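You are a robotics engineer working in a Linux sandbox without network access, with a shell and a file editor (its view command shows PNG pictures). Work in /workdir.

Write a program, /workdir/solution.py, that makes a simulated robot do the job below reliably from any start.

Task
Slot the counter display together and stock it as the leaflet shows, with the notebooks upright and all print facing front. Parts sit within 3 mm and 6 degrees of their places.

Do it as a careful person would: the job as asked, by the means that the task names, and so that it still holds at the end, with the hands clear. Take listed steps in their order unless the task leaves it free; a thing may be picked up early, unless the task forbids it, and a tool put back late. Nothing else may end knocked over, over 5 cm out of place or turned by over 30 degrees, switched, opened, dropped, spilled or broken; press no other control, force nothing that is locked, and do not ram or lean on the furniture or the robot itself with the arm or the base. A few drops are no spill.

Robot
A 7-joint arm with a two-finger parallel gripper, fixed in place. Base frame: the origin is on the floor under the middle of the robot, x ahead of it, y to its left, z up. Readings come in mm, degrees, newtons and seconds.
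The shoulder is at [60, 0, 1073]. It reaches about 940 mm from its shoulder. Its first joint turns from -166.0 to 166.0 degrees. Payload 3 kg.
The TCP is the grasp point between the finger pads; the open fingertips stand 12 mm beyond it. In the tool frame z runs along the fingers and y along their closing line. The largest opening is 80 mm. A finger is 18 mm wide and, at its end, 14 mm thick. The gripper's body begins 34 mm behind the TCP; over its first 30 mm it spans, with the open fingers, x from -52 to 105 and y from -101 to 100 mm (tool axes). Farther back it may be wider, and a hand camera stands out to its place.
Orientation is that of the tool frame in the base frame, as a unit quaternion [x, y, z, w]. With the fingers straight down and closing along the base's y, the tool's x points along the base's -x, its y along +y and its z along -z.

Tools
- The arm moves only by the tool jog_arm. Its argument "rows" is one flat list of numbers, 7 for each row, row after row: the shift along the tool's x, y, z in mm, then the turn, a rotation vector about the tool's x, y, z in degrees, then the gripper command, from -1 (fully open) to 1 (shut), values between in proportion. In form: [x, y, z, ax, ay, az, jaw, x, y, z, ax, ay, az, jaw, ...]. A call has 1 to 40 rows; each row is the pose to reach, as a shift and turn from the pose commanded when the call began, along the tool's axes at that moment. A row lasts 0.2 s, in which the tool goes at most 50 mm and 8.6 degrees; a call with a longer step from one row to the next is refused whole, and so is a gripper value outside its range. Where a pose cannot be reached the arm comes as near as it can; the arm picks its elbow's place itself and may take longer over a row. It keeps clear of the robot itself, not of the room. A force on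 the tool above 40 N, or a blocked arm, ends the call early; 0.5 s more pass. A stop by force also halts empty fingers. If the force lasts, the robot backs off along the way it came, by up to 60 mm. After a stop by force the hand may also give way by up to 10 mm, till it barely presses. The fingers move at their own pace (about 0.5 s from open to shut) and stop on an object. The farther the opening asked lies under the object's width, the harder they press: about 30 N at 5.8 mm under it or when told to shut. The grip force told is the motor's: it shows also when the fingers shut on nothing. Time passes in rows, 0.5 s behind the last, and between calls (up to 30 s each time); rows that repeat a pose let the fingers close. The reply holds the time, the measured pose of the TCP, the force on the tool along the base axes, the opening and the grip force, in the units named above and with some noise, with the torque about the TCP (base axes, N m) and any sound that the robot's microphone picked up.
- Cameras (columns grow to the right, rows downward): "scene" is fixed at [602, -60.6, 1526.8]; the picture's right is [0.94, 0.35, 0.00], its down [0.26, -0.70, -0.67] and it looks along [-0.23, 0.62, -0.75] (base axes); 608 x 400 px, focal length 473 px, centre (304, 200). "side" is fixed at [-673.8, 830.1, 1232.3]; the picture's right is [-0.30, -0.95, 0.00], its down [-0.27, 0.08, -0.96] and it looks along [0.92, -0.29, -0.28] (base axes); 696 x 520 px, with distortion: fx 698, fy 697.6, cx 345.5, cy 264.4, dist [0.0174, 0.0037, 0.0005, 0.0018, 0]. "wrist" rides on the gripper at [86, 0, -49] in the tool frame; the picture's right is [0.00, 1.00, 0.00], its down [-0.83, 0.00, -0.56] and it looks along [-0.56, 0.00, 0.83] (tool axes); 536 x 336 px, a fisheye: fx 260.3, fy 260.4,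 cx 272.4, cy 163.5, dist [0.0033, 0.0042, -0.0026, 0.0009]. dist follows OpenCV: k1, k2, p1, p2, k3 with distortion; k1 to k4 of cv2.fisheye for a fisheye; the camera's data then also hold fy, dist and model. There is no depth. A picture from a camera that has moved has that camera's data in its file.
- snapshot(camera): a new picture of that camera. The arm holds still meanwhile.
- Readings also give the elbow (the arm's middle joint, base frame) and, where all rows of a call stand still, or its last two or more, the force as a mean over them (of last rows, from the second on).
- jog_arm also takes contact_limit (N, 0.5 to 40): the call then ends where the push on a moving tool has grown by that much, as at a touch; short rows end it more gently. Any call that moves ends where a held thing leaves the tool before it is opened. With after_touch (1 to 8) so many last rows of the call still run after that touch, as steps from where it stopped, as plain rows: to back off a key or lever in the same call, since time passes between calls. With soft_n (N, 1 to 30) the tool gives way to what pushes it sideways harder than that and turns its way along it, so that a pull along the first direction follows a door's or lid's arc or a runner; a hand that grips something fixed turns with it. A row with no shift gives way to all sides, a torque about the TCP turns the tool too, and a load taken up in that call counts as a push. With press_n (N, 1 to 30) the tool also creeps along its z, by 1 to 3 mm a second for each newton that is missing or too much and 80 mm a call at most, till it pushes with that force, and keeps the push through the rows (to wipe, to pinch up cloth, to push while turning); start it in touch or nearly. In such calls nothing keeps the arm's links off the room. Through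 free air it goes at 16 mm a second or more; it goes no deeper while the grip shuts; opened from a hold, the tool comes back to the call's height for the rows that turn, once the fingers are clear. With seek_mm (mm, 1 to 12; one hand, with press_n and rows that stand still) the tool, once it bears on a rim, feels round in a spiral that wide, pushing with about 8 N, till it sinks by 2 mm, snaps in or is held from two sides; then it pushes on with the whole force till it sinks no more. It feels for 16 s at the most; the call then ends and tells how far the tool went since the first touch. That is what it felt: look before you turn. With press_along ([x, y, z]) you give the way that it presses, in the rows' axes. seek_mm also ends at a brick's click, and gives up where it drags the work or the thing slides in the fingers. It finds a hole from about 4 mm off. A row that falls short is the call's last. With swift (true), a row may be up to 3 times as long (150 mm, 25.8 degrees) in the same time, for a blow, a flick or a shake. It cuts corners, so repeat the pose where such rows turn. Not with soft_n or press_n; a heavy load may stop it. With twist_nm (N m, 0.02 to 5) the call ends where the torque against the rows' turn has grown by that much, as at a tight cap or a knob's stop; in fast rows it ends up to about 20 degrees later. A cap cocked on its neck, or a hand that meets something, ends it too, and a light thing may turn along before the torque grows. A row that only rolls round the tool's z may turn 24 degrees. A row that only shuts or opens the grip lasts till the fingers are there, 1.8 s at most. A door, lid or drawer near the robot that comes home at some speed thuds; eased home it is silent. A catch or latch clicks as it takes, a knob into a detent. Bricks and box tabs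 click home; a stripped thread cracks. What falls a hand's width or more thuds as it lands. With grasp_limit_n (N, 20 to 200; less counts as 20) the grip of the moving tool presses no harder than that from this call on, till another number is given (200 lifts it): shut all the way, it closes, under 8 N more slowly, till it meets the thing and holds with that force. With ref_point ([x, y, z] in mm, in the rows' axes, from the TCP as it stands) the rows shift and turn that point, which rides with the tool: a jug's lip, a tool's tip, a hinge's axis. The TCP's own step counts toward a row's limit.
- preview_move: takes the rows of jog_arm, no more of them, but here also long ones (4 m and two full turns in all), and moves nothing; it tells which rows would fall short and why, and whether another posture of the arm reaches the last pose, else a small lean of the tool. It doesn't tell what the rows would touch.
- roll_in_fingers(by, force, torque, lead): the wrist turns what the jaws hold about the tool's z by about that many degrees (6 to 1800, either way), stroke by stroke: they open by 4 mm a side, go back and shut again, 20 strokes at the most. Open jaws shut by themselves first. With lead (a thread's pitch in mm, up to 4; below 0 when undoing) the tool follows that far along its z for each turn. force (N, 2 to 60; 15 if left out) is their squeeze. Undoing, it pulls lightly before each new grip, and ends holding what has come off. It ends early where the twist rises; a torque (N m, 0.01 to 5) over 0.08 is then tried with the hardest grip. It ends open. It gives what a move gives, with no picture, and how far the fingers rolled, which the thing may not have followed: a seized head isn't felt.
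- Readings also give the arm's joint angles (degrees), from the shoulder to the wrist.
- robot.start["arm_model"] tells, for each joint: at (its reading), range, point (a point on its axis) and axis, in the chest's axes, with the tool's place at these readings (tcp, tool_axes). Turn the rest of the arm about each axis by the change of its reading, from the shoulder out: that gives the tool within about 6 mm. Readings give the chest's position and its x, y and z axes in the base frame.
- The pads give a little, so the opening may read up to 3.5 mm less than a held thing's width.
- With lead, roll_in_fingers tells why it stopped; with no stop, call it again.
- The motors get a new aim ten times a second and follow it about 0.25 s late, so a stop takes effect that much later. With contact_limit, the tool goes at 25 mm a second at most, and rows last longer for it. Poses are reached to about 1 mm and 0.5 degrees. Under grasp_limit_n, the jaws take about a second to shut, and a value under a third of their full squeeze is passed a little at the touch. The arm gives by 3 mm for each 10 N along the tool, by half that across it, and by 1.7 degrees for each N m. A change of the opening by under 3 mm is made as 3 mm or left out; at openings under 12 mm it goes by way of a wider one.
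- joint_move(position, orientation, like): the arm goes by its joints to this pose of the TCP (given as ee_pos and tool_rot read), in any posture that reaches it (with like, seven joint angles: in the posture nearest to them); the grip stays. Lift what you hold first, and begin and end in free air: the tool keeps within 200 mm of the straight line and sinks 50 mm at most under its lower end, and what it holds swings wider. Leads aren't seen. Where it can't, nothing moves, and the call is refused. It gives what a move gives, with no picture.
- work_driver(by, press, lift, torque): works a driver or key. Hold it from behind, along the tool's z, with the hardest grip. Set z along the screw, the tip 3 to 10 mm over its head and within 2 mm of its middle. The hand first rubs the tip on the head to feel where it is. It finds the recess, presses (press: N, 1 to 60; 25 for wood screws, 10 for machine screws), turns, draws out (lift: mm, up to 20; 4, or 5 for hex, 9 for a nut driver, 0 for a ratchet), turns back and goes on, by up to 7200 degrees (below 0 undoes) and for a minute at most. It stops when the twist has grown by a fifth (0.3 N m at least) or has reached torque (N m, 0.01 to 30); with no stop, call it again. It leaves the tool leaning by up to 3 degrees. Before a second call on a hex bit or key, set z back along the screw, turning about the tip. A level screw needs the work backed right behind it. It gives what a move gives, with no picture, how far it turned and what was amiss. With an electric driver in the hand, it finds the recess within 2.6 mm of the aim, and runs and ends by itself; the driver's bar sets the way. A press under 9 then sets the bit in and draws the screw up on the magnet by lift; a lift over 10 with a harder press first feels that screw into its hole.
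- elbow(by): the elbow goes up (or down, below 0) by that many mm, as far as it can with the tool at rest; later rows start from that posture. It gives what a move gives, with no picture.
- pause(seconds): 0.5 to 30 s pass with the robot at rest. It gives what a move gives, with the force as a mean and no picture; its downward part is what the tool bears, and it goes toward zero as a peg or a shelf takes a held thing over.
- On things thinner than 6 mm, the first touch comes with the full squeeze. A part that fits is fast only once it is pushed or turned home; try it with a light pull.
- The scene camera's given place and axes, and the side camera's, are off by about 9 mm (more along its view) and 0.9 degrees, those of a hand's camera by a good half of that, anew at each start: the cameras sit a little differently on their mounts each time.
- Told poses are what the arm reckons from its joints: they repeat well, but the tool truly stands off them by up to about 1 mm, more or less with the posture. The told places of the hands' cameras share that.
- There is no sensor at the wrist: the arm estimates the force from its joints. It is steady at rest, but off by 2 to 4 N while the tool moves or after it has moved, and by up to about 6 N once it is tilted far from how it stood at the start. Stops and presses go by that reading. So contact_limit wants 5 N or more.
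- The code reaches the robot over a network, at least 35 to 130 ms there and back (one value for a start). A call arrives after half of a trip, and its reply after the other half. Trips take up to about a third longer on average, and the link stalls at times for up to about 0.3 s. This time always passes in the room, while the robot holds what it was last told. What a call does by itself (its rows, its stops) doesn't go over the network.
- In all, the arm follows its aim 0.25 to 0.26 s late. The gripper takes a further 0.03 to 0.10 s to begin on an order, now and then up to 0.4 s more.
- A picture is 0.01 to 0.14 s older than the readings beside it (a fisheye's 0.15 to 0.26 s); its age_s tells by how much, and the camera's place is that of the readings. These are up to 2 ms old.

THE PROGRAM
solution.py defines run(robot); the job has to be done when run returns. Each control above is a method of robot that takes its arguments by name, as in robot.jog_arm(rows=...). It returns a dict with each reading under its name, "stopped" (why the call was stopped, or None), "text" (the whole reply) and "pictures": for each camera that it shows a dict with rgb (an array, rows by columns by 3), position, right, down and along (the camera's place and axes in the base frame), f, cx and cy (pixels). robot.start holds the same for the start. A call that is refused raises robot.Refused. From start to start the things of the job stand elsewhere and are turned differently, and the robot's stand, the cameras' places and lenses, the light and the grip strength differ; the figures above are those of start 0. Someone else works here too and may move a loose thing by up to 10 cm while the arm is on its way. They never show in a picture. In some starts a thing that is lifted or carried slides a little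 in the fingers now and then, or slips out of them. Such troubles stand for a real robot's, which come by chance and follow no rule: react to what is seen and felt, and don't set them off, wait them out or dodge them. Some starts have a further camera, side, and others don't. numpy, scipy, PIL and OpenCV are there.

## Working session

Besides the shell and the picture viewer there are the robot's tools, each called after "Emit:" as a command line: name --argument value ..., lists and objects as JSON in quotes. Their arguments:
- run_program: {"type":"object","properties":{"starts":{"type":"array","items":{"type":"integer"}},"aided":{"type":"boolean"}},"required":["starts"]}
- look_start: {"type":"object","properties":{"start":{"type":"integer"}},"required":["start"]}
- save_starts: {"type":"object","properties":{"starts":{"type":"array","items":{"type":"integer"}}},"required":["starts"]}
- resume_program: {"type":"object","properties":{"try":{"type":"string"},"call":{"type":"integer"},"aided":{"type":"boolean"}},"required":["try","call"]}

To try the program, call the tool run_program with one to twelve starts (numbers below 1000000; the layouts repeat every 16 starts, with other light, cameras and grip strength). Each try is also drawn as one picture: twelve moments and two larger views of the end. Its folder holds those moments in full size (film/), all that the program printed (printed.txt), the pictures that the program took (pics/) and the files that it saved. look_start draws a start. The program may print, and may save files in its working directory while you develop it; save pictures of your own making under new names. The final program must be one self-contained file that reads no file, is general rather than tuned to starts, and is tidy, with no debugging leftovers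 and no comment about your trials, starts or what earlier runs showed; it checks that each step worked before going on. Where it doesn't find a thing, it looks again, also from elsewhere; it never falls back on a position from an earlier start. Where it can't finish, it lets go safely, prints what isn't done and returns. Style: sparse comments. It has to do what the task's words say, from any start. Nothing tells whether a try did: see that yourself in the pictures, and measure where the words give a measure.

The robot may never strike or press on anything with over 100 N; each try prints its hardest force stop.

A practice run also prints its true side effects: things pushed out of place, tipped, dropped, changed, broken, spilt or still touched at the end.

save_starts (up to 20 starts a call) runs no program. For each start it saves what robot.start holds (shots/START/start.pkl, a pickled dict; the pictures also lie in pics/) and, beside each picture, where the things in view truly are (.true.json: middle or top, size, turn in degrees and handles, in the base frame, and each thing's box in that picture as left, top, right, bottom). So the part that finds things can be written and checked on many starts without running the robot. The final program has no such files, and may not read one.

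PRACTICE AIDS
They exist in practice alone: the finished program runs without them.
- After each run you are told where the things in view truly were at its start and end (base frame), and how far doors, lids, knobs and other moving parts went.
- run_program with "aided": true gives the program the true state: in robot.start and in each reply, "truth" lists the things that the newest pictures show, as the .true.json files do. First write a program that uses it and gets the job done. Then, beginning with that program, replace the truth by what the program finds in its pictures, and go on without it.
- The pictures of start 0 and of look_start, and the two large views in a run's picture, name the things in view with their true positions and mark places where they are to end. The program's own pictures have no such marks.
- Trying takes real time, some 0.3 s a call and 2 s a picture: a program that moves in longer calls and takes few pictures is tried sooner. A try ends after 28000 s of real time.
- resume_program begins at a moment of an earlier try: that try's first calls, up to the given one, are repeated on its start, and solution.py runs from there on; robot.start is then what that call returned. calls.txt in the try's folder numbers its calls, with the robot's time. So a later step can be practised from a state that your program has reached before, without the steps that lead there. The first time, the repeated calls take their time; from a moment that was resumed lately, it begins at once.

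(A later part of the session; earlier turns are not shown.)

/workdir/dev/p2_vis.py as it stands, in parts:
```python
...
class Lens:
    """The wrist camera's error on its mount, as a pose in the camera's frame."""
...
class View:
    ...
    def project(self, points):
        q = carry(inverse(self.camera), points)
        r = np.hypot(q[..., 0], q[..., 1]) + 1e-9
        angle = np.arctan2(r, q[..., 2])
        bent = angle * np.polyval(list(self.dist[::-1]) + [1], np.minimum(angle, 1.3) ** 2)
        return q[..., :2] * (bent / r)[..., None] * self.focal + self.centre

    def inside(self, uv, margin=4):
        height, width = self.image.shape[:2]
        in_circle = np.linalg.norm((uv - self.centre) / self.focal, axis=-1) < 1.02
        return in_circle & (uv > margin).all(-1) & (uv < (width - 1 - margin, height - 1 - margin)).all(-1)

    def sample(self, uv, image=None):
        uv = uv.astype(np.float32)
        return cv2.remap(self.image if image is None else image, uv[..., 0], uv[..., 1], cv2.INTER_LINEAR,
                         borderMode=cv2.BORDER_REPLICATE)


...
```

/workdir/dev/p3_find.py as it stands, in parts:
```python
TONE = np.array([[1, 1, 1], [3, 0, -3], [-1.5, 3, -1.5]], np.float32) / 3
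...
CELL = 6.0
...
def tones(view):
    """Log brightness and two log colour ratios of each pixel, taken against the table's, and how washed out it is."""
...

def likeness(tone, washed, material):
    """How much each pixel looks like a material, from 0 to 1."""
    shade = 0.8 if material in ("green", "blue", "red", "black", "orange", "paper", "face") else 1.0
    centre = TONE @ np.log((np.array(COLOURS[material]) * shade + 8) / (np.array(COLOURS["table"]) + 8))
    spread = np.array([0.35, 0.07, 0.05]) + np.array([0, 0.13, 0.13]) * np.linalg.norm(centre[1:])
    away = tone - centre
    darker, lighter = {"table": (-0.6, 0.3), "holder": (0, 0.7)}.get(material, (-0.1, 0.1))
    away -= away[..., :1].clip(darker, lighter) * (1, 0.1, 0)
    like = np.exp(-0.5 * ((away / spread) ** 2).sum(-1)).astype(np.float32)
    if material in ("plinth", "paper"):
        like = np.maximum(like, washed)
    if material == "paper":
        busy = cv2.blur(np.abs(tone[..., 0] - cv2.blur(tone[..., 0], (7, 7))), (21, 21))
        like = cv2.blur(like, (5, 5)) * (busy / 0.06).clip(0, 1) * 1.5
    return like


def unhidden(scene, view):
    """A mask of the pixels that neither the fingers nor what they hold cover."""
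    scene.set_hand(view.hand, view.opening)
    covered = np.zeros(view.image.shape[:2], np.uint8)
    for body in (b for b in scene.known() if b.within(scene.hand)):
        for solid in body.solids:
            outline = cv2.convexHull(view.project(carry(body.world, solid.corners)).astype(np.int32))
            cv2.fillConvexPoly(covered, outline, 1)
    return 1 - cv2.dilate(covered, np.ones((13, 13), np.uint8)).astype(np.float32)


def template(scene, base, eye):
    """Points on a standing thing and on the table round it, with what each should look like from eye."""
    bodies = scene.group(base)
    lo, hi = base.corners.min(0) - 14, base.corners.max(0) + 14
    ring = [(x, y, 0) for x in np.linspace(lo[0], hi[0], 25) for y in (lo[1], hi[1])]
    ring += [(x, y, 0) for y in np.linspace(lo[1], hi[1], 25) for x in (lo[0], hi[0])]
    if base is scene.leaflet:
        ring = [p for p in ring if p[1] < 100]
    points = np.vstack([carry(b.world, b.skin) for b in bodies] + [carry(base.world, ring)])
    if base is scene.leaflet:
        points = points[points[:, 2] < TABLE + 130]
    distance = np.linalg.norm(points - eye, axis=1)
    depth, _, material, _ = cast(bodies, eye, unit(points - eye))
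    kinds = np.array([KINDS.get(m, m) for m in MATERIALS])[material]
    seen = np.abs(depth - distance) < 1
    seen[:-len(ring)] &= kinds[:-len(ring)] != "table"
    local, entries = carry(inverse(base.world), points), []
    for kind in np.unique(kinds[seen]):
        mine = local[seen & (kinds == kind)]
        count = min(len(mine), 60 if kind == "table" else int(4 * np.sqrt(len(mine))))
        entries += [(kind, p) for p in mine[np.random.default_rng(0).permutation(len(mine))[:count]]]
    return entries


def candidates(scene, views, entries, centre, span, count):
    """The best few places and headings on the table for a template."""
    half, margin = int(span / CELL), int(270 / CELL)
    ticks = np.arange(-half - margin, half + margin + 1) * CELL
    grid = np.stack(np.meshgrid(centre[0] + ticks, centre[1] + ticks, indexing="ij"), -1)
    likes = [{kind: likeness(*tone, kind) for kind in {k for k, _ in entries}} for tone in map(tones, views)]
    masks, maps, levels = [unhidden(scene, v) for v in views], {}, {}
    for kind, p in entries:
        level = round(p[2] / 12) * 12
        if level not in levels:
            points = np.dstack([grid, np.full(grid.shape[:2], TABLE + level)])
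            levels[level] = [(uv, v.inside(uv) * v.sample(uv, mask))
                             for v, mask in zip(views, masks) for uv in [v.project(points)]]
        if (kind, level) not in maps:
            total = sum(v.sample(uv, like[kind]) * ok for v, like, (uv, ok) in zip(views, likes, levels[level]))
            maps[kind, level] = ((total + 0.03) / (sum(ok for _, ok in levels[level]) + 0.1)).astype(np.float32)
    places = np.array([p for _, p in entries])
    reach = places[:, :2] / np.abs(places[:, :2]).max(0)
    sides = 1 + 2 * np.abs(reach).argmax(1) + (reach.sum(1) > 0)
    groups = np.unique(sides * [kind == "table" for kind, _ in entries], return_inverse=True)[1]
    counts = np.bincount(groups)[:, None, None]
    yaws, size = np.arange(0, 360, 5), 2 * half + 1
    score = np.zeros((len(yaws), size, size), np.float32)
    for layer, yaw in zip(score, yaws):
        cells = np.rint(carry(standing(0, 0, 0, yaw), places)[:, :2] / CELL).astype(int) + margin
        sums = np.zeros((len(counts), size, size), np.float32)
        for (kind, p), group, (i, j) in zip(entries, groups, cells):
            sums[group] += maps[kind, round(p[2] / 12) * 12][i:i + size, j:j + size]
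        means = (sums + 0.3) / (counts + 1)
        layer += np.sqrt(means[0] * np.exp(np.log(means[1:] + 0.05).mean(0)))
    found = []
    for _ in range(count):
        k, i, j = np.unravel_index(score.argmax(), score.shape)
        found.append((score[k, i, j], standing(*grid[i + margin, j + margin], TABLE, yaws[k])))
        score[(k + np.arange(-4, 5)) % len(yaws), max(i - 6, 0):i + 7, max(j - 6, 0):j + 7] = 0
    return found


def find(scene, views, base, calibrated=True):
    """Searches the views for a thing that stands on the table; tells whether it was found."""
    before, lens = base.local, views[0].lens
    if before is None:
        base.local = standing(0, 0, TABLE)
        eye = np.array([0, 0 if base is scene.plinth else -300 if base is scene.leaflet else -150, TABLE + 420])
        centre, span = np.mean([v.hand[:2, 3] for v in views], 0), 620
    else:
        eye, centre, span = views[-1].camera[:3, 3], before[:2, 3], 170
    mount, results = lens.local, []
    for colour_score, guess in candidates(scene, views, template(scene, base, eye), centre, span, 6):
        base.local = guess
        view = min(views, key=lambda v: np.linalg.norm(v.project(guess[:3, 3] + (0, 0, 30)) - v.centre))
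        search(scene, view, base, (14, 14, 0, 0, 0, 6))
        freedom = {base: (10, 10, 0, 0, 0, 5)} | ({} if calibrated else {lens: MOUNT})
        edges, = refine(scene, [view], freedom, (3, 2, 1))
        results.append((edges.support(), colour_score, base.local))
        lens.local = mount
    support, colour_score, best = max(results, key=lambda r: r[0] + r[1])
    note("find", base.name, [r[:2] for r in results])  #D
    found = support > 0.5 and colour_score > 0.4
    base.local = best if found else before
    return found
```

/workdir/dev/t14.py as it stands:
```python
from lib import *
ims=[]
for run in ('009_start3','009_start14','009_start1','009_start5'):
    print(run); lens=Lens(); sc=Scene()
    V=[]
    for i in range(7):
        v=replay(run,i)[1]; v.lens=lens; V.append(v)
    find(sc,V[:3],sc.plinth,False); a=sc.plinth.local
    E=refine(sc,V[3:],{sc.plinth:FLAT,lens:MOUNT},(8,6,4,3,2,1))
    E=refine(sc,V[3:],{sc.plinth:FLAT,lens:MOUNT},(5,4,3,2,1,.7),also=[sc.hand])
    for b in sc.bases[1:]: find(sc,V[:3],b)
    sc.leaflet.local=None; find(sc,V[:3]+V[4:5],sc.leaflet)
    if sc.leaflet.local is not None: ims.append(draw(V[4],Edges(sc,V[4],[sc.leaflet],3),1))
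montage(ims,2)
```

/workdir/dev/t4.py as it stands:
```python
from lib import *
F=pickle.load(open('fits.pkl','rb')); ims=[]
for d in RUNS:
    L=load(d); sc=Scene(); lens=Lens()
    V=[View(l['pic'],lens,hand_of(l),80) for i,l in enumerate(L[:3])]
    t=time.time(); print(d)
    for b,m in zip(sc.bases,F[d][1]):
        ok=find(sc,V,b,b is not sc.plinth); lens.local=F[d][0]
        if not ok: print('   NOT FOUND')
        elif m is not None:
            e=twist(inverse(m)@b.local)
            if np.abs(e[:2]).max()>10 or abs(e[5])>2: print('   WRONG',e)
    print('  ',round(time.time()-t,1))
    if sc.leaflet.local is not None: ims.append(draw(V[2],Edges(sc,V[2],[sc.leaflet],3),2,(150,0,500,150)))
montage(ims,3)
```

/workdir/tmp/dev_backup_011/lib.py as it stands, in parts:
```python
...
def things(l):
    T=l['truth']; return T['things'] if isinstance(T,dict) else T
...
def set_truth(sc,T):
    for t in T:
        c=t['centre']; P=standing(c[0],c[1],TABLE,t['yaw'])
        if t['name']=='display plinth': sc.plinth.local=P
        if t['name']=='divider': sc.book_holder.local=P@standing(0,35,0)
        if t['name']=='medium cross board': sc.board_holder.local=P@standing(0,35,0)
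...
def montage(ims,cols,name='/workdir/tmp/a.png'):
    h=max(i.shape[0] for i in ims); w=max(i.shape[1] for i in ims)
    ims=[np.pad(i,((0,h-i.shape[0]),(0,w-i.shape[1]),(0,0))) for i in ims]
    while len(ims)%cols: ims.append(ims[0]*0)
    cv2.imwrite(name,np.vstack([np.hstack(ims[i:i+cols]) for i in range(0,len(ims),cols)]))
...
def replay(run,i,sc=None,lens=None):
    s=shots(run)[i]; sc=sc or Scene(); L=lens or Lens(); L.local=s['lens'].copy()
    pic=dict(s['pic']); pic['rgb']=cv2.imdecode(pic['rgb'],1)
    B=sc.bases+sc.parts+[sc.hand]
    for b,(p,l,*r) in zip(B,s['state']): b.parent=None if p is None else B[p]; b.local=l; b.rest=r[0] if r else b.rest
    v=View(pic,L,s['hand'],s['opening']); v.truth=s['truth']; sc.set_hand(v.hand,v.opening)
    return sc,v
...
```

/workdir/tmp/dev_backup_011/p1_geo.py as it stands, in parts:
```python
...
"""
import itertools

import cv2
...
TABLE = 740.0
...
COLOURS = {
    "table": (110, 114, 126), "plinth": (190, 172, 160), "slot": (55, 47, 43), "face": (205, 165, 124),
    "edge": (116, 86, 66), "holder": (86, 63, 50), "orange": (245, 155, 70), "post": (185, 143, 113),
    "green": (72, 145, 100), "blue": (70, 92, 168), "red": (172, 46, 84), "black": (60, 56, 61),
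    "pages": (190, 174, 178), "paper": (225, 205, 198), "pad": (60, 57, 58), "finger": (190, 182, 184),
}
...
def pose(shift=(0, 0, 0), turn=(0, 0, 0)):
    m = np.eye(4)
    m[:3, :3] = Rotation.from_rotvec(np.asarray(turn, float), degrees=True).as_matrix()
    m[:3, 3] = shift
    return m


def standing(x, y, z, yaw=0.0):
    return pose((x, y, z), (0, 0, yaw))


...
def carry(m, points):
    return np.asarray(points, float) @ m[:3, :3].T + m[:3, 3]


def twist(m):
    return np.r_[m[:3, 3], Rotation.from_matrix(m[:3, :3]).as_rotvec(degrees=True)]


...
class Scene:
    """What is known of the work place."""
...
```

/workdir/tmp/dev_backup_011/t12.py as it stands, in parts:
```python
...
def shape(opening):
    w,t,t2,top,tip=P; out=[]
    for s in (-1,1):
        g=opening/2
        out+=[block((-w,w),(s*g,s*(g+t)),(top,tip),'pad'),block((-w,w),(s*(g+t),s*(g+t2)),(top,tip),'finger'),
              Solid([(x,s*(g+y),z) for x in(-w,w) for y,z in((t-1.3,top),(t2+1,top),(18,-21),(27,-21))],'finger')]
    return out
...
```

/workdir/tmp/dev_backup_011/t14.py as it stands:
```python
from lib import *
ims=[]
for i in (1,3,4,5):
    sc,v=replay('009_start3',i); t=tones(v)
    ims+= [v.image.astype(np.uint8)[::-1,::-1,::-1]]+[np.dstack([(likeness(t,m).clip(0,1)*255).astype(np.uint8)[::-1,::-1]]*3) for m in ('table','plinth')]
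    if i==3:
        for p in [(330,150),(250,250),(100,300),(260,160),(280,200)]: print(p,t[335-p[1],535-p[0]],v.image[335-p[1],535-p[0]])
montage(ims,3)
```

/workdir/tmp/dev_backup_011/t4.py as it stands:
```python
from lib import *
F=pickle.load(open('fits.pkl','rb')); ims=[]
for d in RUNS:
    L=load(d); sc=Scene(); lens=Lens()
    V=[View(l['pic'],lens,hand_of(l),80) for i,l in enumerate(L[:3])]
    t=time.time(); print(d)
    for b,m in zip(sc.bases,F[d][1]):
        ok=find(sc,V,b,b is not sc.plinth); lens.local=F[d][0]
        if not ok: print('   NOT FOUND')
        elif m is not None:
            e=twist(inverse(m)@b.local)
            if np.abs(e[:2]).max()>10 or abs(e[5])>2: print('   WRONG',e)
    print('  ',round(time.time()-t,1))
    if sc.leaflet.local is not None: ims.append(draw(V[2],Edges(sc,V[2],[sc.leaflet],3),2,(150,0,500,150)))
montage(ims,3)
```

View /workdir/tmp/a.png

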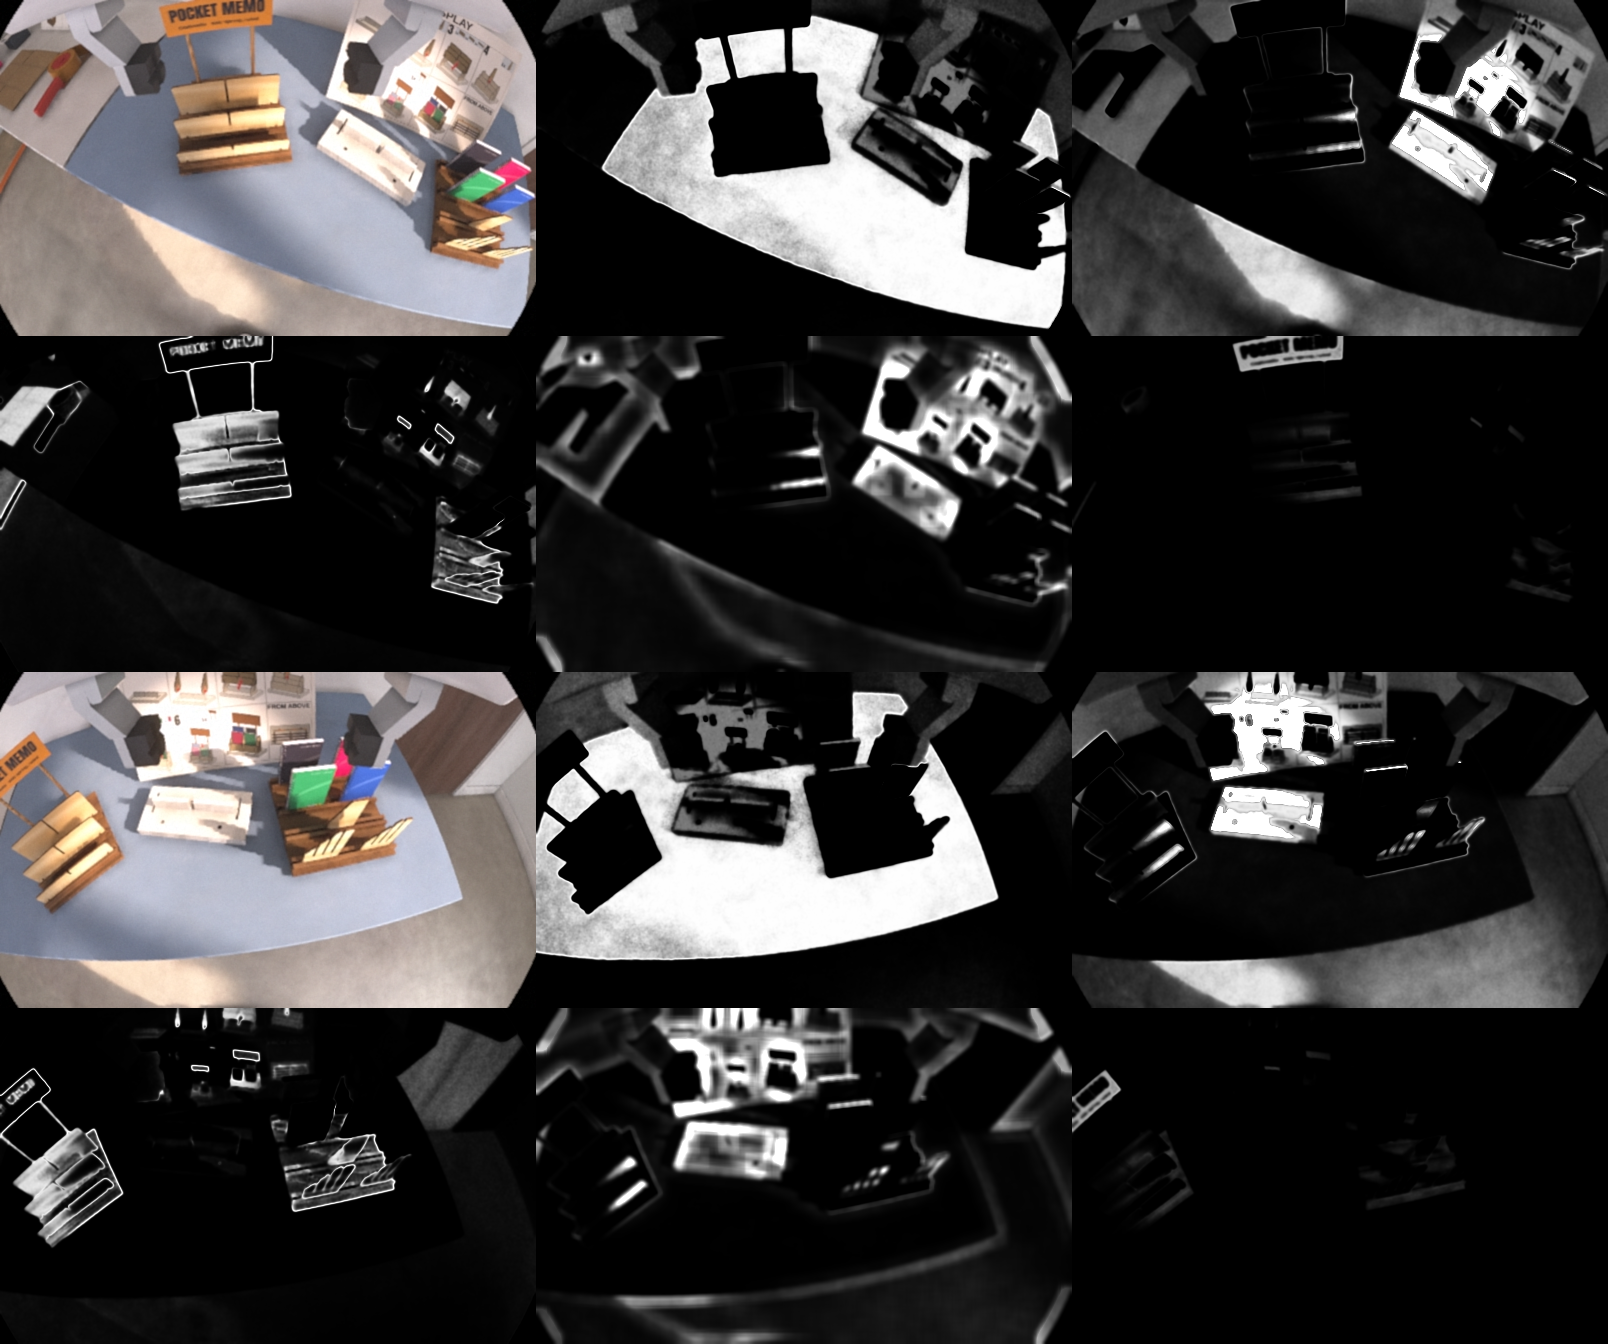

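```bash
cd /workdir/dev; python - <<'EOF'
s=open('p3_find.py').read()
a=s.index('def likeness('); b=s.index('def unhidden(')
s=s[:a]+'''def likenesses(view):
    """For each kind of surface, how much each pixel looks like it, from 0 to 1."""
    tone, washed = tones(view)
    likes = {}
    for kind in ("table", "plinth", "holder", "orange", "green", "blue", "red", "black"):
        centre = TONE @ np.log((np.array(COLOURS[kind]) + 8) / (np.array(COLOURS["table"]) + 8))
        darker, lighter = {"table": (-0.6, 0.3), "holder": (-0.2, 0.7), "plinth": (-0.2, 0.1)}.get(kind, (-0.5, 0))
        away, hue = tone - centre, centre * (0, 1, 1)
        away -= away[..., :1].clip(darker, lighter) * (1, 0.1 * (kind == "table"), 0)
        away -= (away @ hue / (hue @ hue + 1e-6)).clip(-0.1, 0.3)[..., None] * hue
        spread = np.array([0.35, 0.07, 0.05]) + np.array([0, 0.1, 0.1]) * np.linalg.norm(hue)
        likes[kind] = np.exp(-0.5 * ((away / spread) ** 2).sum(-1)) * (1 - washed) + washed * (kind == "plinth")
    total = sum(likes.values()) + 0.1
    likes = {kind: (1.1 * like / total).astype(np.float32) for kind, like in likes.items()}
    busy = cv2.blur(np.abs(tone[..., 0] - cv2.blur(tone[..., 0], (7, 7))), (21, 21))
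    likes["paper"] = (1.3 * cv2.blur(likes["plinth"], (5, 5)) * (busy / 0.06).clip(0, 1)).astype(np.float32)
    return likes


'''+s[b:]
s=s.replace('''    likes = [{kind: likeness(*tone, kind) for kind in {k for k, _ in entries}} for tone in map(tones, views)]
    masks, maps, levels = [unhidden(scene, v) for v in views], {}, {}
''','''    likes, masks, maps, levels = [likenesses(v) for v in views], [unhidden(scene, v) for v in views], {}, {}
''')
open('p3_find.py','w').write(s)
EOF
python t14.py > o1.txt & python t4.py 2>&1 | cut -c1-150 | grep -v "^ *[0-9.]*$" ; wait; cat o1.txt
```

```text
006_start10
find plinth [[0.97 0.67] [0.48 0.67] [0.16 0.65] [0.11 0.64] [0.13 0.63] [0.17 0.62]]
find book holder [[0.92 0.61] [0.40 0.52] [0.19 0.48] [0.19 0.46] [0.17 0.46] [0.15 0.46]]
find board holder [[0.81 0.77] [0.16 0.68] [0.13 0.67] [0.09 0.66] [0.20 0.64] [0.12 0.63]]
find leaflet [[0.96 0.73] [0.54 0.71] [0.28 0.69] [0.18 0.68] [0.24 0.67] [0.55 0.66]]
006_start4
find plinth [[0.97 0.74] [0.44 0.74] [0.23 0.68] [0.14 0.68] [0.18 0.66] [0.15 0.65]]
find book holder [[0.91 0.62] [0.18 0.50] [0.18 0.48] [0.18 0.47] [0.22 0.47] [0.35 0.45]]
find board holder [[0.81 0.79] [0.12 0.68] [0.15 0.68] [0.14 0.68] [0.22 0.67] [0.13 0.64]]
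find leaflet [[0.92 0.78] [0.52 0.77] [0.23 0.72] [0.55 0.72] [0.16 0.71] [0.17 0.70]]
006_start5
find plinth [[0.43 0.71] [0.93 0.70] [0.21 0.64] [0.16 0.63] [0.12 0.63] [0.16 0.63]]
find book holder [[0.83 0.60] [0.40 0.48] [0.13 0.46] [0.17 0.46] [0.20 0.44] [0.19 0.42]]
find board holder [[0.64 0.75] [0.17 0.69] [0.15 0.67] [0.15 0.66] [0.15 0.65] [0.16 0.64]]
find leaflet [[0.94 0.78] [0.59 0.76] [0.59 0.75] [0.64 0.72] [0.32 0.71] [0.58 0.70]]
006_start7
find plinth [[0.93 0.72] [0.44 0.72] [0.11 0.65] [0.23 0.64] [0.19 0.62] [0.20 0.62]]
find book holder [[0.89 0.61] [0.44 0.50] [0.24 0.49] [0.23 0.48] [0.34 0.47] [0.18 0.47]]
find board holder [[0.77 0.78] [0.18 0.68] [0.19 0.67] [0.15 0.67] [0.45 0.65] [0.34 0.64]]
find leaflet [[0.91 0.75] [0.58 0.73] [0.66 0.72] [0.11 0.71] [0.25 0.69] [0.32 0.68]]
006_start8
find plinth [[0.44 0.66] [0.88 0.66] [0.19 0.60] [0.18 0.59] [0.88 0.58] [0.21 0.58]]
find book holder [[0.87 0.59] [0.23 0.45] [0.24 0.42] [0.18 0.41] [0.17 0.40] [0.29 0.40]]
find board holder [[0.78 0.71] [0.18 0.64] [0.20 0.64] [0.28 0.62] [0.15 0.61] [0.18 0.61]]
find leaflet [[0.93 0.77] [0.54 0.74] [0.20 0.73] [0.51 0.72] [0.15 0.70] [0.35 0.68]]
006_start9
find plinth [[0.92 0.72] [0.48 0.71] [0.14 0.66] [0.13 0.65] [0.14 0.65] [0.14 0.65]]
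find book holder [[0.88 0.62] [0.17 0.50] [0.17 0.49] [0.19 0.46] [0.12 0.46] [0.14 0.45]]
find board holder [[0.73 0.77] [0.14 0.68] [0.15 0.67] [0.13 0.66] [0.14 0.64] [0.12 0.63]]
find leaflet [[0.97 0.73] [0.62 0.72] [0.63 0.69] [0.97 0.67] [0.55 0.67] [0.97 0.66]]
007_start1000
find plinth [[0.40 0.65] [0.95 0.65] [0.17 0.60] [0.18 0.59] [0.15 0.58] [0.25 0.57]]
find book holder [[0.89 0.58] [0.18 0.44] [0.14 0.43] [0.34 0.42] [0.18 0.41] [0.25 0.40]]
find board holder [[0.72 0.72] [0.16 0.65] [0.16 0.64] [0.26 0.62] [0.12 0.61] [0.13 0.61]]
find leaflet [[0.91 0.71] [0.31 0.68] [0.45 0.68] [0.51 0.67] [0.36 0.65] [0.63 0.64]]
007_start1001
find plinth [[0.97 0.67] [0.51 0.66] [0.17 0.63] [0.17 0.62] [0.14 0.61] [0.14 0.61]]
find book holder [[0.89 0.61] [0.20 0.49] [0.14 0.48] [0.20 0.48] [0.31 0.45] [0.16 0.45]]
find board holder [[0.78 0.77] [0.16 0.68] [0.13 0.67] [0.13 0.66] [0.25 0.65] [0.12 0.63]]
find leaflet [[0.95 0.74] [0.60 0.73] [0.63 0.70] [0.95 0.69] [0.19 0.68] [0.73 0.67]]
007_start1002
find plinth [[0.96 0.74] [0.55 0.73] [0.17 0.66] [0.15 0.66] [0.15 0.64] [0.20 0.64]]
find book holder [[0.93 0.62] [0.42 0.51] [0.23 0.48] [0.17 0.47] [0.17 0.46] [0.18 0.45]]
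find board holder [[0.80 0.77] [0.14 0.68] [0.15 0.68] [0.12 0.66] [0.15 0.64] [0.52 0.64]]
find leaflet [[0.96 0.77] [0.57 0.76] [0.49 0.74] [0.17 0.72] [0.96 0.69] [0.54 0.69]]
007_start1004
find plinth [[0.47 0.67] [0.91 0.66] [0.14 0.62] [0.29 0.61] [0.18 0.61] [0.19 0.59]]
find book holder [[0.86 0.58] [0.40 0.47] [0.15 0.45] [0.25 0.44] [0.18 0.44] [0.14 0.43]]
find board holder [[0.77 0.76] [0.14 0.68] [0.15 0.67] [0.14 0.64] [0.18 0.62] [0.20 0.62]]
find leaflet [[0.93 0.75] [0.41 0.72] [0.93 0.72] [0.56 0.70] [0.36 0.66] [0.47 0.66]]
007_start1005
find plinth [[0.45 0.76] [0.93 0.75] [0.10 0.67] [0.18 0.66] [0.13 0.66] [0.11 0.65]]
find book holder [[0.85 0.59] [0.36 0.49] [0.17 0.46] [0.16 0.46] [0.15 0.45] [0.29 0.44]]
find board holder [[0.68 0.75] [0.14 0.68] [0.13 0.67] [0.10 0.67] [0.12 0.64] [0.08 0.63]]
find leaflet [[0.98 0.73] [0.59 0.71] [0.45 0.70] [0.55 0.68] [0.38 0.66] [0.19 0.65]]
007_start1006
find plinth [[0.89 0.75] [0.53 0.75] [0.17 0.66] [0.17 0.66] [0.15 0.65] [0.20 0.63]]
find book holder [[0.91 0.62] [0.41 0.50] [0.20 0.47] [0.21 0.46] [0.17 0.44] [0.20 0.43]]
find board holder [[0.76 0.76] [0.19 0.67] [0.18 0.67] [0.18 0.65] [0.42 0.64] [0.17 0.63]]
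find leaflet [[0.97 0.82] [0.47 0.78] [0.57 0.77] [0.55 0.75] [0.97 0.75] [0.60 0.72]]
007_start2017
find plinth [[0.41 0.73] [0.93 0.72] [0.14 0.65] [0.20 0.65] [0.13 0.64] [0.15 0.64]]
find book holder [[0.88 0.61] [0.17 0.48] [0.20 0.47] [0.17 0.46] [0.26 0.45] [0.30 0.45]]
find board holder [[0.78 0.77] [0.12 0.68] [0.13 0.68] [0.10 0.65] [0.43 0.64] [0.13 0.63]]
find leaflet [[0.59 0.74] [0.55 0.71] [0.55 0.71] [0.94 0.70] [0.61 0.66] [0.08 0.65]]
007_start2020
find plinth [[0.96 0.72] [0.44 0.72] [0.22 0.67] [0.21 0.66] [0.12 0.65] [0.19 0.64]]
find book holder [[0.92 0.62] [0.23 0.49] [0.16 0.49] [0.21 0.48] [0.22 0.46] [0.35 0.46]]
find board holder [[0.84 0.80] [0.15 0.69] [0.14 0.68] [0.14 0.68] [0.23 0.66] [0.12 0.65]]
find leaflet [[0.93 0.80] [0.52 0.77] [0.71 0.77] [0.65 0.74] [0.21 0.74] [0.20 0.72]]
009_start3
find plinth [[0.52 0.65] [0.54 0.64] [0.19 0.63] [0.17 0.60] [0.89 0.60] [0.15 0.59]]
find book holder [[0.78 0.53] [0.21 0.47] [0.25 0.43] [0.21 0.43] [0.17 0.41] [0.13 0.40]]
find board holder [[0.14 0.62] [0.25 0.60] [0.13 0.59] [0.14 0.58] [0.12 0.58] [0.12 0.58]]
find leaflet [[0.36 0.59] [0.17 0.59] [0.18 0.57] [0.13 0.56] [0.36 0.55] [0.61 0.55]]
find leaflet [[0.22 0.64] [0.27 0.63] [0.16 0.59] [0.18 0.56] [0.51 0.56] [0.84 0.56]]
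009_start14
find plinth [[0.95 0.74] [0.42 0.73] [0.12 0.65] [0.16 0.64] [0.22 0.64] [0.18 0.63]]
find book holder [[0.91 0.59] [0.15 0.47] [0.17 0.45] [0.46 0.44] [0.37 0.44] [0.18 0.43]]
find board holder [[0.78 0.73] [0.19 0.68] [0.16 0.67] [0.19 0.66] [0.43 0.63] [0.18 0.63]]
find leaflet [[0.94 0.78] [0.47 0.74] [0.48 0.74] [0.94 0.71] [0.49 0.71] [0.19 0.71]]
find leaflet [[0.87 0.79] [0.48 0.75] [0.49 0.75] [0.50 0.73] [0.23 0.72] [0.11 0.70]]
009_start1
find plinth [[0.44 0.77] [0.88 0.77] [0.16 0.66] [0.36 0.66] [0.30 0.66] [0.25 0.65]]
find book holder [[0.88 0.60] [0.17 0.47] [0.15 0.47] [0.21 0.46] [0.17 0.45] [0.43 0.45]]
find board holder [[0.72 0.74] [0.14 0.69] [0.14 0.67] [0.11 0.65] [0.12 0.65] [0.19 0.64]]
find leaflet [[0.94 0.77] [0.39 0.76] [0.53 0.73] [0.51 0.72] [0.24 0.71] [0.17 0.69]]
find leaflet [[0.96 0.80] [0.48 0.76] [0.53 0.74] [0.96 0.73] [0.56 0.72] [0.96 0.71]]
009_start5
find plinth [[0.53 0.71] [0.93 0.71] [0.19 0.64] [0.17 0.63] [0.14 0.63] [0.15 0.63]]
find book holder [[0.83 0.60] [0.17 0.47] [0.41 0.46] [0.22 0.44] [0.18 0.44] [0.19 0.41]]
find board holder [[0.74 0.75] [0.18 0.69] [0.18 0.67] [0.16 0.65] [0.15 0.65] [0.17 0.64]]
find leaflet [[0.96 0.79] [0.49 0.78] [0.52 0.74] [0.96 0.73] [0.48 0.72] [0.24 0.71]]
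find leaflet [[0.96 0.81] [0.45 0.79] [0.49 0.76] [0.34 0.72] [0.54 0.72] [0.49 0.71]]
```

```bash
cd /workdir/dev; cat > t15.py <<'EOF'
from lib import *
run='009_start3'; lens=Lens(); sc=Scene(); V=[]
for i in range(7):
    v=replay(run,i)[1]; v.lens=lens; V.append(v)
lens.local=pose((-4.01,-1.71,-5.42),(-0.3,-0.44,-0.23))
ims=[]
for i in (0,1,2):
    v=V[i]; t=likenesses(v)
    ims+= [np.dstack([(t[m].clip(0,1)*255).astype(np.uint8)[::-1,::-1] for m in ms]) for ms in (('table','plinth','holder'),('paper','green','orange'))]
set_truth(sc,things(dict(truth=V[0].truth)))
print([twist(b.local) for b in sc.bases[:3]])
for b in sc.bases[:3]:
    t=b.local; b.local=standing(0,0,TABLE); eye=np.array([0, 0 if b is sc.plinth else -150, TABLE + 420])
    en=template(sc,b,eye); b.local=t
    for s,g in candidates(sc,V[:3],en,np.mean([v.hand[:2,3] for v in V[:3]],0),620,6): print(b.name,round(s,2),twist(g)[[0,1,5]])
    for v in V[:3]:
        L=likenesses(v); o={}
        for k,p in en:
            uv=v.project(carry(t,p))
            if v.inside(uv): o.setdefault(k,[]).append(L[k][int(uv[1]),int(uv[0])])
        print({str(k):(len(x),round(float(np.mean(x)),2)) for k,x in o.items()})
montage(ims,2)
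EOF
python t15.py
```

```text
[array([556., 527., 740.,   0.,   0., 120.]), array([721.42, 299.01, 740.  ,   0.  ,   0.  , -42.  ]), array([313.65, 723.64, 740.  ,   0.  ,   0.  , -16.  ])]
plinth 0.65 [550.26 525.67 135.  ]
plinth 0.64 [562.26 531.67 -60.  ]
plinth 0.63 [562.26 513.67 -35.  ]
plinth 0.6 [550.26 495.67 175.  ]
plinth 0.6 [544.26 501.67 -10.  ]
plinth 0.59 [ 550.26  465.67 -155.  ]
{'plinth': (92, 0.89), 'table': (60, 0.56)}
{'plinth': (92, 0.91), 'table': (60, 0.51)}
{'plinth': (92, 0.91), 'table': (60, 0.52)}
book holder 0.53 [724.26 291.67 -35.  ]
book holder 0.47 [694.26 315.67 -60.  ]
book holder 0.43 [736.26 315.67 -60.  ]
book holder 0.43 [730.26 261.67 -10.  ]
book holder 0.41 [706.26 273.67 -60.  ]
book holder 0.4 [190.26 897.67  85.  ]
{'black': (53, 0.71), 'blue': (52, 0.79), 'green': (58, 0.66), 'holder': (121, 0.63), 'plinth': (33, 0.07), 'red': (51, 0.58), 'table': (60, 0.63)}
{'black': (53, 0.65), 'blue': (56, 0.73), 'green': (58, 0.67), 'holder': (125, 0.62), 'plinth': (33, 0.1), 'red': (52, 0.17), 'table': (60, 0.64)}
{'black': (53, 0.45), 'blue': (56, 0.67), 'green': (58, 0.71), 'holder': (125, 0.62), 'plinth': (33, 0.19), 'red': (52, 0.01), 'table': (60, 0.73)}
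board holder 0.62 [286.26 723.67 -50.  ]
board holder 0.6 [310.26 693.67 -25.  ]
board holder 0.59 [280.26 741.67 -75.  ]
board holder 0.58 [328.26 735.67 -50.  ]
board holder 0.58 [280.26 699.67 -75.  ]
board holder 0.58 [334.26 729.67  40.  ]
{'holder': (159, 0.72), 'orange': (51, 0.58), 'table': (60, 0.65)}
{'holder': (159, 0.67), 'orange': (29, 0.46), 'table': (60, 0.63)}
{'table': (9, 0.84)}
```

View /workdir/tmp/a.png

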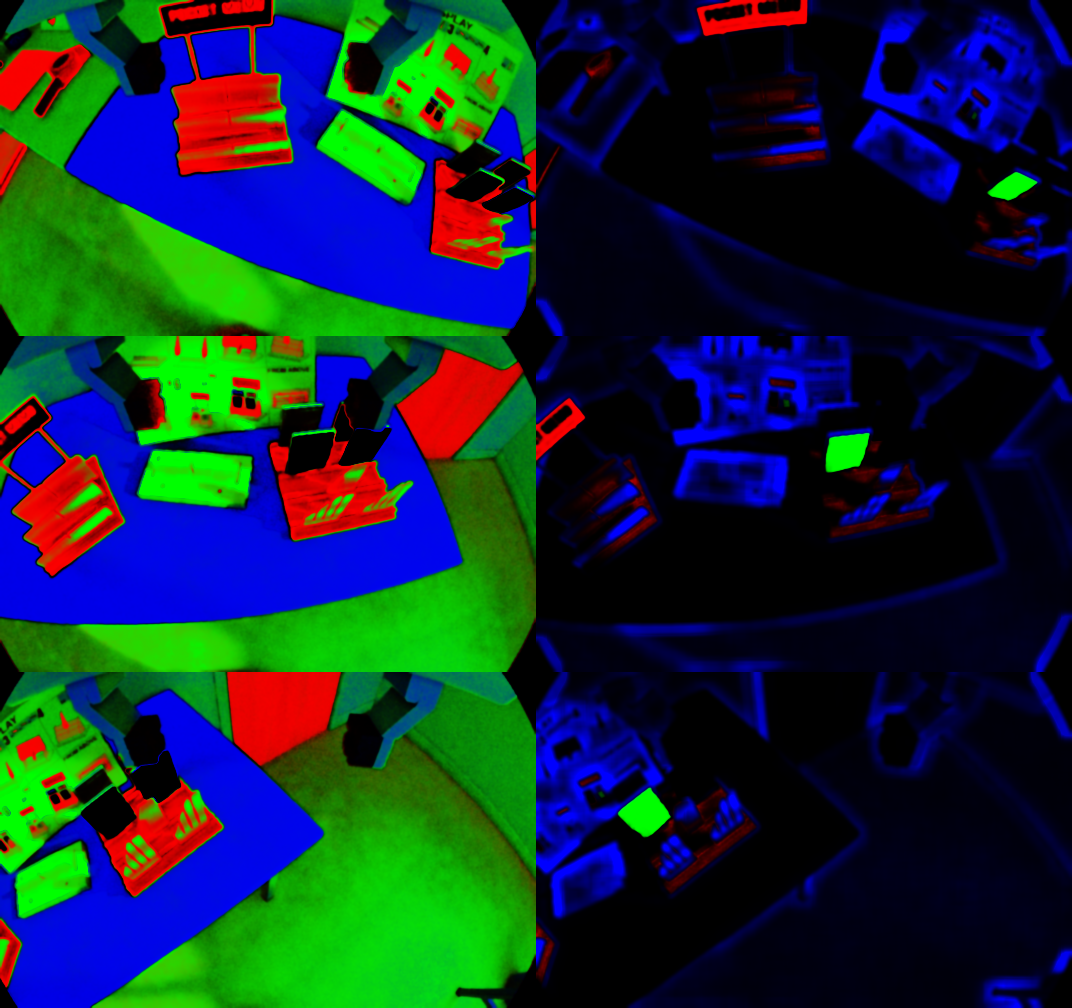

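```bash
cd /workdir/dev; python - <<'EOF'
s=open('p3_find.py').read()
a=s.index('def candidates('); b=s.index('def find(')
s=s[:a]+'''def candidates(scene, views, entries, centre, span, count):
    """The best few places and headings on the table for a template."""
    half, margin = int(span / CELL), int(270 / CELL)
    ticks = np.arange(-half - margin, half + margin + 1) * CELL
    grid = np.stack(np.meshgrid(centre[0] + ticks, centre[1] + ticks, indexing="ij"), -1)
    likes, masks = [likenesses(v) for v in views], [unhidden(scene, v) for v in views]

    @functools.cache
    def projected(level):
        points = np.dstack([grid, np.full(grid.shape[:2], TABLE + level)])
        return [(uv, v.inside(uv) * v.sample(uv, mask)) for v, mask in zip(views, masks) for uv in [v.project(points)]]

    @functools.cache
    def chart(kind, level):
        levels = (0, 24) if kind == "table" else (level,)  # a thing hides the table behind its foot
        total = sum(np.max([v.sample(projected(z)[k][0], likes[k][kind]) for z in levels], 0) * projected(level)[k][1]
                    for k, v in enumerate(views))
        return ((total + 0.03) / (sum(seen for _, seen in projected(level)) + 0.1)).astype(np.float32)

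    places = np.array([p for _, p in entries])
    _, groups, counts = np.unique([kind for kind, _ in entries], return_inverse=True, return_counts=True)
    yaws, size = np.arange(0, 360, 5), 2 * half + 1
    score = np.zeros((len(yaws), size, size), np.float32)
    for layer, yaw in zip(score, yaws):
        cells = np.rint(carry(standing(0, 0, 0, yaw), places)[:, :2] / CELL).astype(int) + margin
        sums = np.zeros((len(counts), size, size), np.float32)
        for (kind, p), group, (i, j) in zip(entries, groups, cells):
            sums[group] += chart(kind, round(p[2] / 12) * 12)[i:i + size, j:j + size]
        layer += np.exp(np.average(np.log(sums / counts[:, None, None] + 0.1), 0, counts)) - 0.1
    found = []
    for _ in range(count):
        k, i, j = np.unravel_index(score.argmax(), score.shape)
        found.append((score[k, i, j], standing(*grid[i + margin, j + margin], TABLE, yaws[k])))
        score[(k + np.arange(-2, 3)) % len(yaws), max(i - 3, 0):i + 4, max(j - 3, 0):j + 4] = 0
    return found


'''+s[b:]
s=s.replace("base.corners.min(0) - 14, base.corners.max(0) + 14","base.corners.min(0) - 10, base.corners.max(0) + 10")
s=s.replace("centre, span, 6):","centre, span, 8):")
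open('p3_find.py','w').write(s)
s=open('p1_geo.py').read()
s=s.replace("import itertools\n","import functools\nimport itertools\n")
open('p1_geo.py','w').write(s)
EOF
python t14.py > o1.txt & python t4.py 2>&1 | cut -c1-150 | grep -v "^ *[0-9.]*$" |cut -c1-90; wait; cat o1.txt
```

```text
006_start10
find plinth [[0.97 0.78] [0.48 0.78] [0.33 0.71] [0.37 0.70] [0.25 0.70] [0.39 0.70] [0.36
find book holder [[0.92 0.63] [0.40 0.57] [0.32 0.53] [0.92 0.53] [0.21 0.49] [0.73 0.46] 
find board holder [[0.81 0.77] [0.81 0.69] [0.80 0.68] [0.78 0.67] [0.50 0.66] [0.16 0.66]
find leaflet [[0.96 0.73] [0.55 0.72] [0.58 0.71] [0.47 0.70] [0.44 0.70] [0.56 0.69] [0.2
006_start4
find plinth [[0.97 0.82] [0.45 0.82] [0.97 0.75] [0.34 0.75] [0.45 0.73] [0.23 0.73] [0.28
find book holder [[0.91 0.64] [0.31 0.56] [0.50 0.56] [0.17 0.54] [0.91 0.51] [0.25 0.51] 
find board holder [[0.81 0.79] [0.81 0.70] [0.28 0.69] [0.27 0.69] [0.13 0.67] [0.47 0.67]
find leaflet [[0.63 0.76] [0.92 0.76] [0.55 0.75] [0.92 0.74] [0.19 0.74] [0.19 0.73] [0.2
006_start5
find plinth [[0.43 0.79] [0.93 0.79] [0.43 0.72] [0.28 0.72] [0.36 0.71] [0.43 0.70] [0.93
find book holder [[0.83 0.65] [0.83 0.54] [0.39 0.54] [0.21 0.53] [0.83 0.48] [0.29 0.47] 
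find board holder [[0.65 0.81] [0.27 0.71] [0.23 0.70] [0.38 0.70] [0.32 0.70] [0.38 0.70]
find leaflet [[0.94 0.77] [0.59 0.75] [0.94 0.74] [0.55 0.74] [0.55 0.73] [0.65 0.72] [0.6
006_start7
find plinth [[0.93 0.81] [0.44 0.81] [0.32 0.73] [0.94 0.72] [0.44 0.71] [0.34 0.70] [0.36
find book holder [[0.89 0.65] [0.44 0.56] [0.89 0.56] [0.23 0.53] [0.35 0.51] [0.33 0.49] 
find board holder [[0.77 0.79] [0.49 0.72] [0.23 0.71] [0.47 0.70] [0.22 0.68] [0.42 0.67]
find leaflet [[0.91 0.77] [0.91 0.76] [0.22 0.74] [0.58 0.74] [0.23 0.73] [0.21 0.73] [0.1
006_start8
find plinth [[0.88 0.74] [0.44 0.72] [0.32 0.68] [0.17 0.68] [0.32 0.68] [0.88 0.66] [0.34
find book holder [[0.87 0.64] [0.40 0.53] [0.53 0.53] [0.28 0.53] [0.31 0.47] [0.88 0.46] 
find board holder [[0.78 0.75] [0.35 0.69] [0.77 0.69] [0.23 0.69] [0.58 0.68] [0.55 0.68]
find leaflet [[0.93 0.80] [0.62 0.78] [0.51 0.75] [0.52 0.75] [0.25 0.74] [0.93 0.73] [0.1
006_start9
find plinth [[0.48 0.83] [0.92 0.82] [0.92 0.73] [0.35 0.73] [0.34 0.72] [0.49 0.72] [0.50
find book holder [[0.88 0.63] [0.89 0.57] [0.30 0.53] [0.36 0.51] [0.20 0.50] [0.52 0.49] 
find board holder [[0.73 0.79] [0.72 0.74] [0.63 0.71] [0.25 0.69] [0.21 0.69] [0.21 0.68]
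find leaflet [[0.97 0.69] [0.58 0.68] [0.62 0.67] [0.60 0.66] [0.64 0.65] [0.97 0.65] [0.6
007_start1000
find plinth [[0.95 0.75] [0.40 0.75] [0.32 0.68] [0.40 0.68] [0.95 0.67] [0.95 0.66] [0.28
find book holder [[0.89 0.64] [0.34 0.54] [0.49 0.53] [0.28 0.52] [0.26 0.47] [0.89 0.46] 
find board holder [[0.72 0.76] [0.55 0.71] [0.61 0.70] [0.47 0.68] [0.15 0.67] [0.47 0.67]
find leaflet [[0.91 0.72] [0.49 0.69] [0.13 0.68] [0.17 0.68] [0.52 0.67] [0.19 0.67] [0.2
007_start1001
find plinth [[0.96 0.77] [0.51 0.77] [0.40 0.70] [0.96 0.70] [0.32 0.69] [0.22 0.69] [0.37
find book holder [[0.89 0.61] [0.24 0.54] [0.89 0.52] [0.28 0.50] [0.29 0.50] [0.52 0.49] 
find board holder [[0.78 0.75] [0.78 0.69] [0.16 0.67] [0.21 0.66] [0.14 0.65] [0.47 0.64]
find leaflet [[0.95 0.71] [0.59 0.70] [0.60 0.69] [0.58 0.67] [0.63 0.67] [0.95 0.66] [0.5
007_start1002
find plinth [[0.96 0.80] [0.55 0.79] [0.95 0.74] [0.36 0.72] [0.37 0.72] [0.53 0.72] [0.36
find book holder [[0.93 0.65] [0.42 0.59] [0.93 0.54] [0.32 0.54] [0.28 0.49] [0.31 0.47] 
find board holder [[0.79 0.80] [0.57 0.70] [0.50 0.70] [0.49 0.69] [0.19 0.69] [0.79 0.69]
find leaflet [[0.96 0.79] [0.75 0.79] [0.57 0.78] [0.47 0.77] [0.43 0.75] [0.96 0.75] [0.4
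007_start1004
find plinth [[0.46 0.77] [0.91 0.77] [0.22 0.72] [0.86 0.71] [0.23 0.70] [0.26 0.69] [0.21
find book holder [[0.86 0.55] [0.40 0.47] [0.86 0.47] [0.24 0.45] [0.23 0.41] [0.35 0.41] 
find board holder [[0.77 0.81] [0.51 0.71] [0.48 0.71] [0.76 0.69] [0.47 0.69] [0.13 0.66]
find leaflet [[0.93 0.76] [0.72 0.73] [0.49 0.73] [0.18 0.72] [0.46 0.72] [0.41 0.71] [0.1
007_start1005
find plinth [[0.45 0.81] [0.93 0.81] [0.93 0.74] [0.46 0.73] [0.22 0.73] [0.28 0.73] [0.32
find book holder [[0.85 0.60] [0.49 0.53] [0.85 0.50] [0.21 0.45] [0.29 0.44] [0.37 0.43] 
find board holder [[0.67 0.78] [0.68 0.70] [0.57 0.69] [0.23 0.68] [0.36 0.67] [0.18 0.66]
find leaflet [[0.98 0.70] [0.45 0.68] [0.98 0.67] [0.59 0.67] [0.56 0.66] [0.28 0.66] [0.4
007_start1006
find plinth [[0.53 0.81] [0.89 0.80] [0.53 0.74] [0.89 0.74] [0.34 0.72] [0.27 0.72] [0.35
find book holder [[0.91 0.65] [0.52 0.59] [0.52 0.54] [0.25 0.52] [0.36 0.52] [0.33 0.51] 
find board holder [[0.76 0.79] [0.76 0.70] [0.27 0.70] [0.37 0.69] [0.44 0.68] [0.46 0.67]
find leaflet [[0.97 0.82] [0.49 0.81] [0.60 0.80] [0.45 0.77] [0.97 0.76] [0.97 0.76] [0.4
007_start2017
find plinth [[0.93 0.82] [0.41 0.82] [0.42 0.73] [0.93 0.72] [0.34 0.72] [0.33 0.72] [0.18
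find book holder [[0.88 0.65] [0.19 0.56] [0.88 0.55] [0.53 0.54] [0.29 0.52] [0.28 0.51] 
find board holder [[0.78 0.79] [0.47 0.72] [0.79 0.71] [0.46 0.70] [0.22 0.69] [0.21 0.67]
find leaflet [[0.59 0.70] [0.94 0.69] [0.66 0.67] [0.55 0.67] [0.50 0.67] [0.27 0.66] [0.3
007_start2020
find plinth [[0.44 0.80] [0.96 0.80] [0.96 0.74] [0.44 0.73] [0.25 0.72] [0.51 0.72] [0.31
find book holder [[0.92 0.65] [0.36 0.56] [0.40 0.55] [0.23 0.55] [0.34 0.52] [0.35 0.51] 
find board holder [[0.84 0.80] [0.83 0.70] [0.55 0.70] [0.38 0.70] [0.17 0.69] [0.50 0.68]
find leaflet [[0.93 0.81] [0.58 0.81] [0.52 0.78] [0.93 0.78] [0.68 0.77] [0.25 0.76] [0.2
009_start3
find plinth [[0.88 0.76] [0.54 0.75] [0.89 0.73] [0.33 0.70] [0.55 0.69] [0.38 0.69] [0.34 0.69] [0.35 0.68]]
find book holder [[0.79 0.58] [0.41 0.54] [0.79 0.52] [0.33 0.50] [0.38 0.48] [0.79 0.48] [0.26 0.46] [0.24 0.46]]
find board holder [[0.75 0.66] [0.19 0.63] [0.12 0.62] [0.74 0.61] [0.18 0.61] [0.13 0.61] [0.15 0.60] [0.13 0.60]]
find leaflet [[0.25 0.58] [0.22 0.57] [0.16 0.56] [0.39 0.55] [0.20 0.55] [0.27 0.55] [0.55 0.55] [0.29 0.55]]
find leaflet [[0.16 0.64] [0.18 0.61] [0.16 0.61] [0.18 0.60] [0.20 0.59] [0.19 0.59] [0.25 0.59] [0.15 0.59]]
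009_start14
find plinth [[0.42 0.80] [0.95 0.79] [0.95 0.72] [0.95 0.72] [0.19 0.72] [0.42 0.71] [0.33 0.70] [0.95 0.69]]
find book holder [[0.91 0.60] [0.57 0.56] [0.60 0.48] [0.24 0.41] [0.25 0.40] [0.42 0.38] [0.16 0.37] [0.20 0.37]]
find board holder [[0.78 0.77] [0.78 0.71] [0.38 0.70] [0.23 0.68] [0.43 0.68] [0.18 0.67] [0.33 0.67] [0.16 0.67]]
find leaflet [[0.94 0.77] [0.94 0.75] [0.47 0.73] [0.94 0.71] [0.48 0.71] [0.29 0.70] [0.50 0.70] [0.94 0.70]]
find leaflet [[0.87 0.78] [0.48 0.76] [0.88 0.74] [0.49 0.74] [0.48 0.72] [0.50 0.71] [0.48 0.71] [0.65 0.71]]
009_start1
find plinth [[0.89 0.77] [0.44 0.77] [0.96 0.72] [0.46 0.72] [0.58 0.70] [0.46 0.70] [0.40 0.69] [0.34 0.69]]
find book holder [[0.88 0.64] [0.42 0.56] [0.88 0.51] [0.22 0.51] [0.46 0.48] [0.40 0.47] [0.88 0.46] [0.19 0.43]]
find board holder [[0.72 0.73] [0.20 0.68] [0.44 0.67] [0.13 0.66] [0.70 0.66] [0.13 0.65] [0.35 0.65] [0.14 0.65]]
find leaflet [[0.94 0.75] [0.94 0.72] [0.39 0.72] [0.42 0.72] [0.41 0.72] [0.24 0.71] [0.21 0.71] [0.53 0.70]]
find leaflet [[0.96 0.78] [0.45 0.75] [0.48 0.73] [0.49 0.73] [0.32 0.73] [0.30 0.72] [0.96 0.71] [0.96 0.71]]
009_start5
find plinth [[0.52 0.80] [0.93 0.79] [0.51 0.72] [0.32 0.72] [0.33 0.72] [0.51 0.70] [0.32 0.70] [0.39 0.69]]
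find book holder [[0.83 0.64] [0.42 0.53] [0.54 0.52] [0.24 0.47] [0.24 0.42] [0.27 0.41] [0.33 0.40] [0.25 0.38]]
find board holder [[0.74 0.79] [0.26 0.71] [0.27 0.70] [0.44 0.70] [0.43 0.70] [0.59 0.69] [0.17 0.69] [0.36 0.69]]
find leaflet [[0.61 0.78] [0.96 0.78] [0.53 0.76] [0.59 0.75] [0.96 0.75] [0.16 0.74] [0.14 0.73] [0.48 0.73]]
find leaflet [[0.96 0.80] [0.49 0.78] [0.48 0.77] [0.45 0.76] [0.96 0.75] [0.16 0.74] [0.17 0.74] [0.50 0.73]]
```

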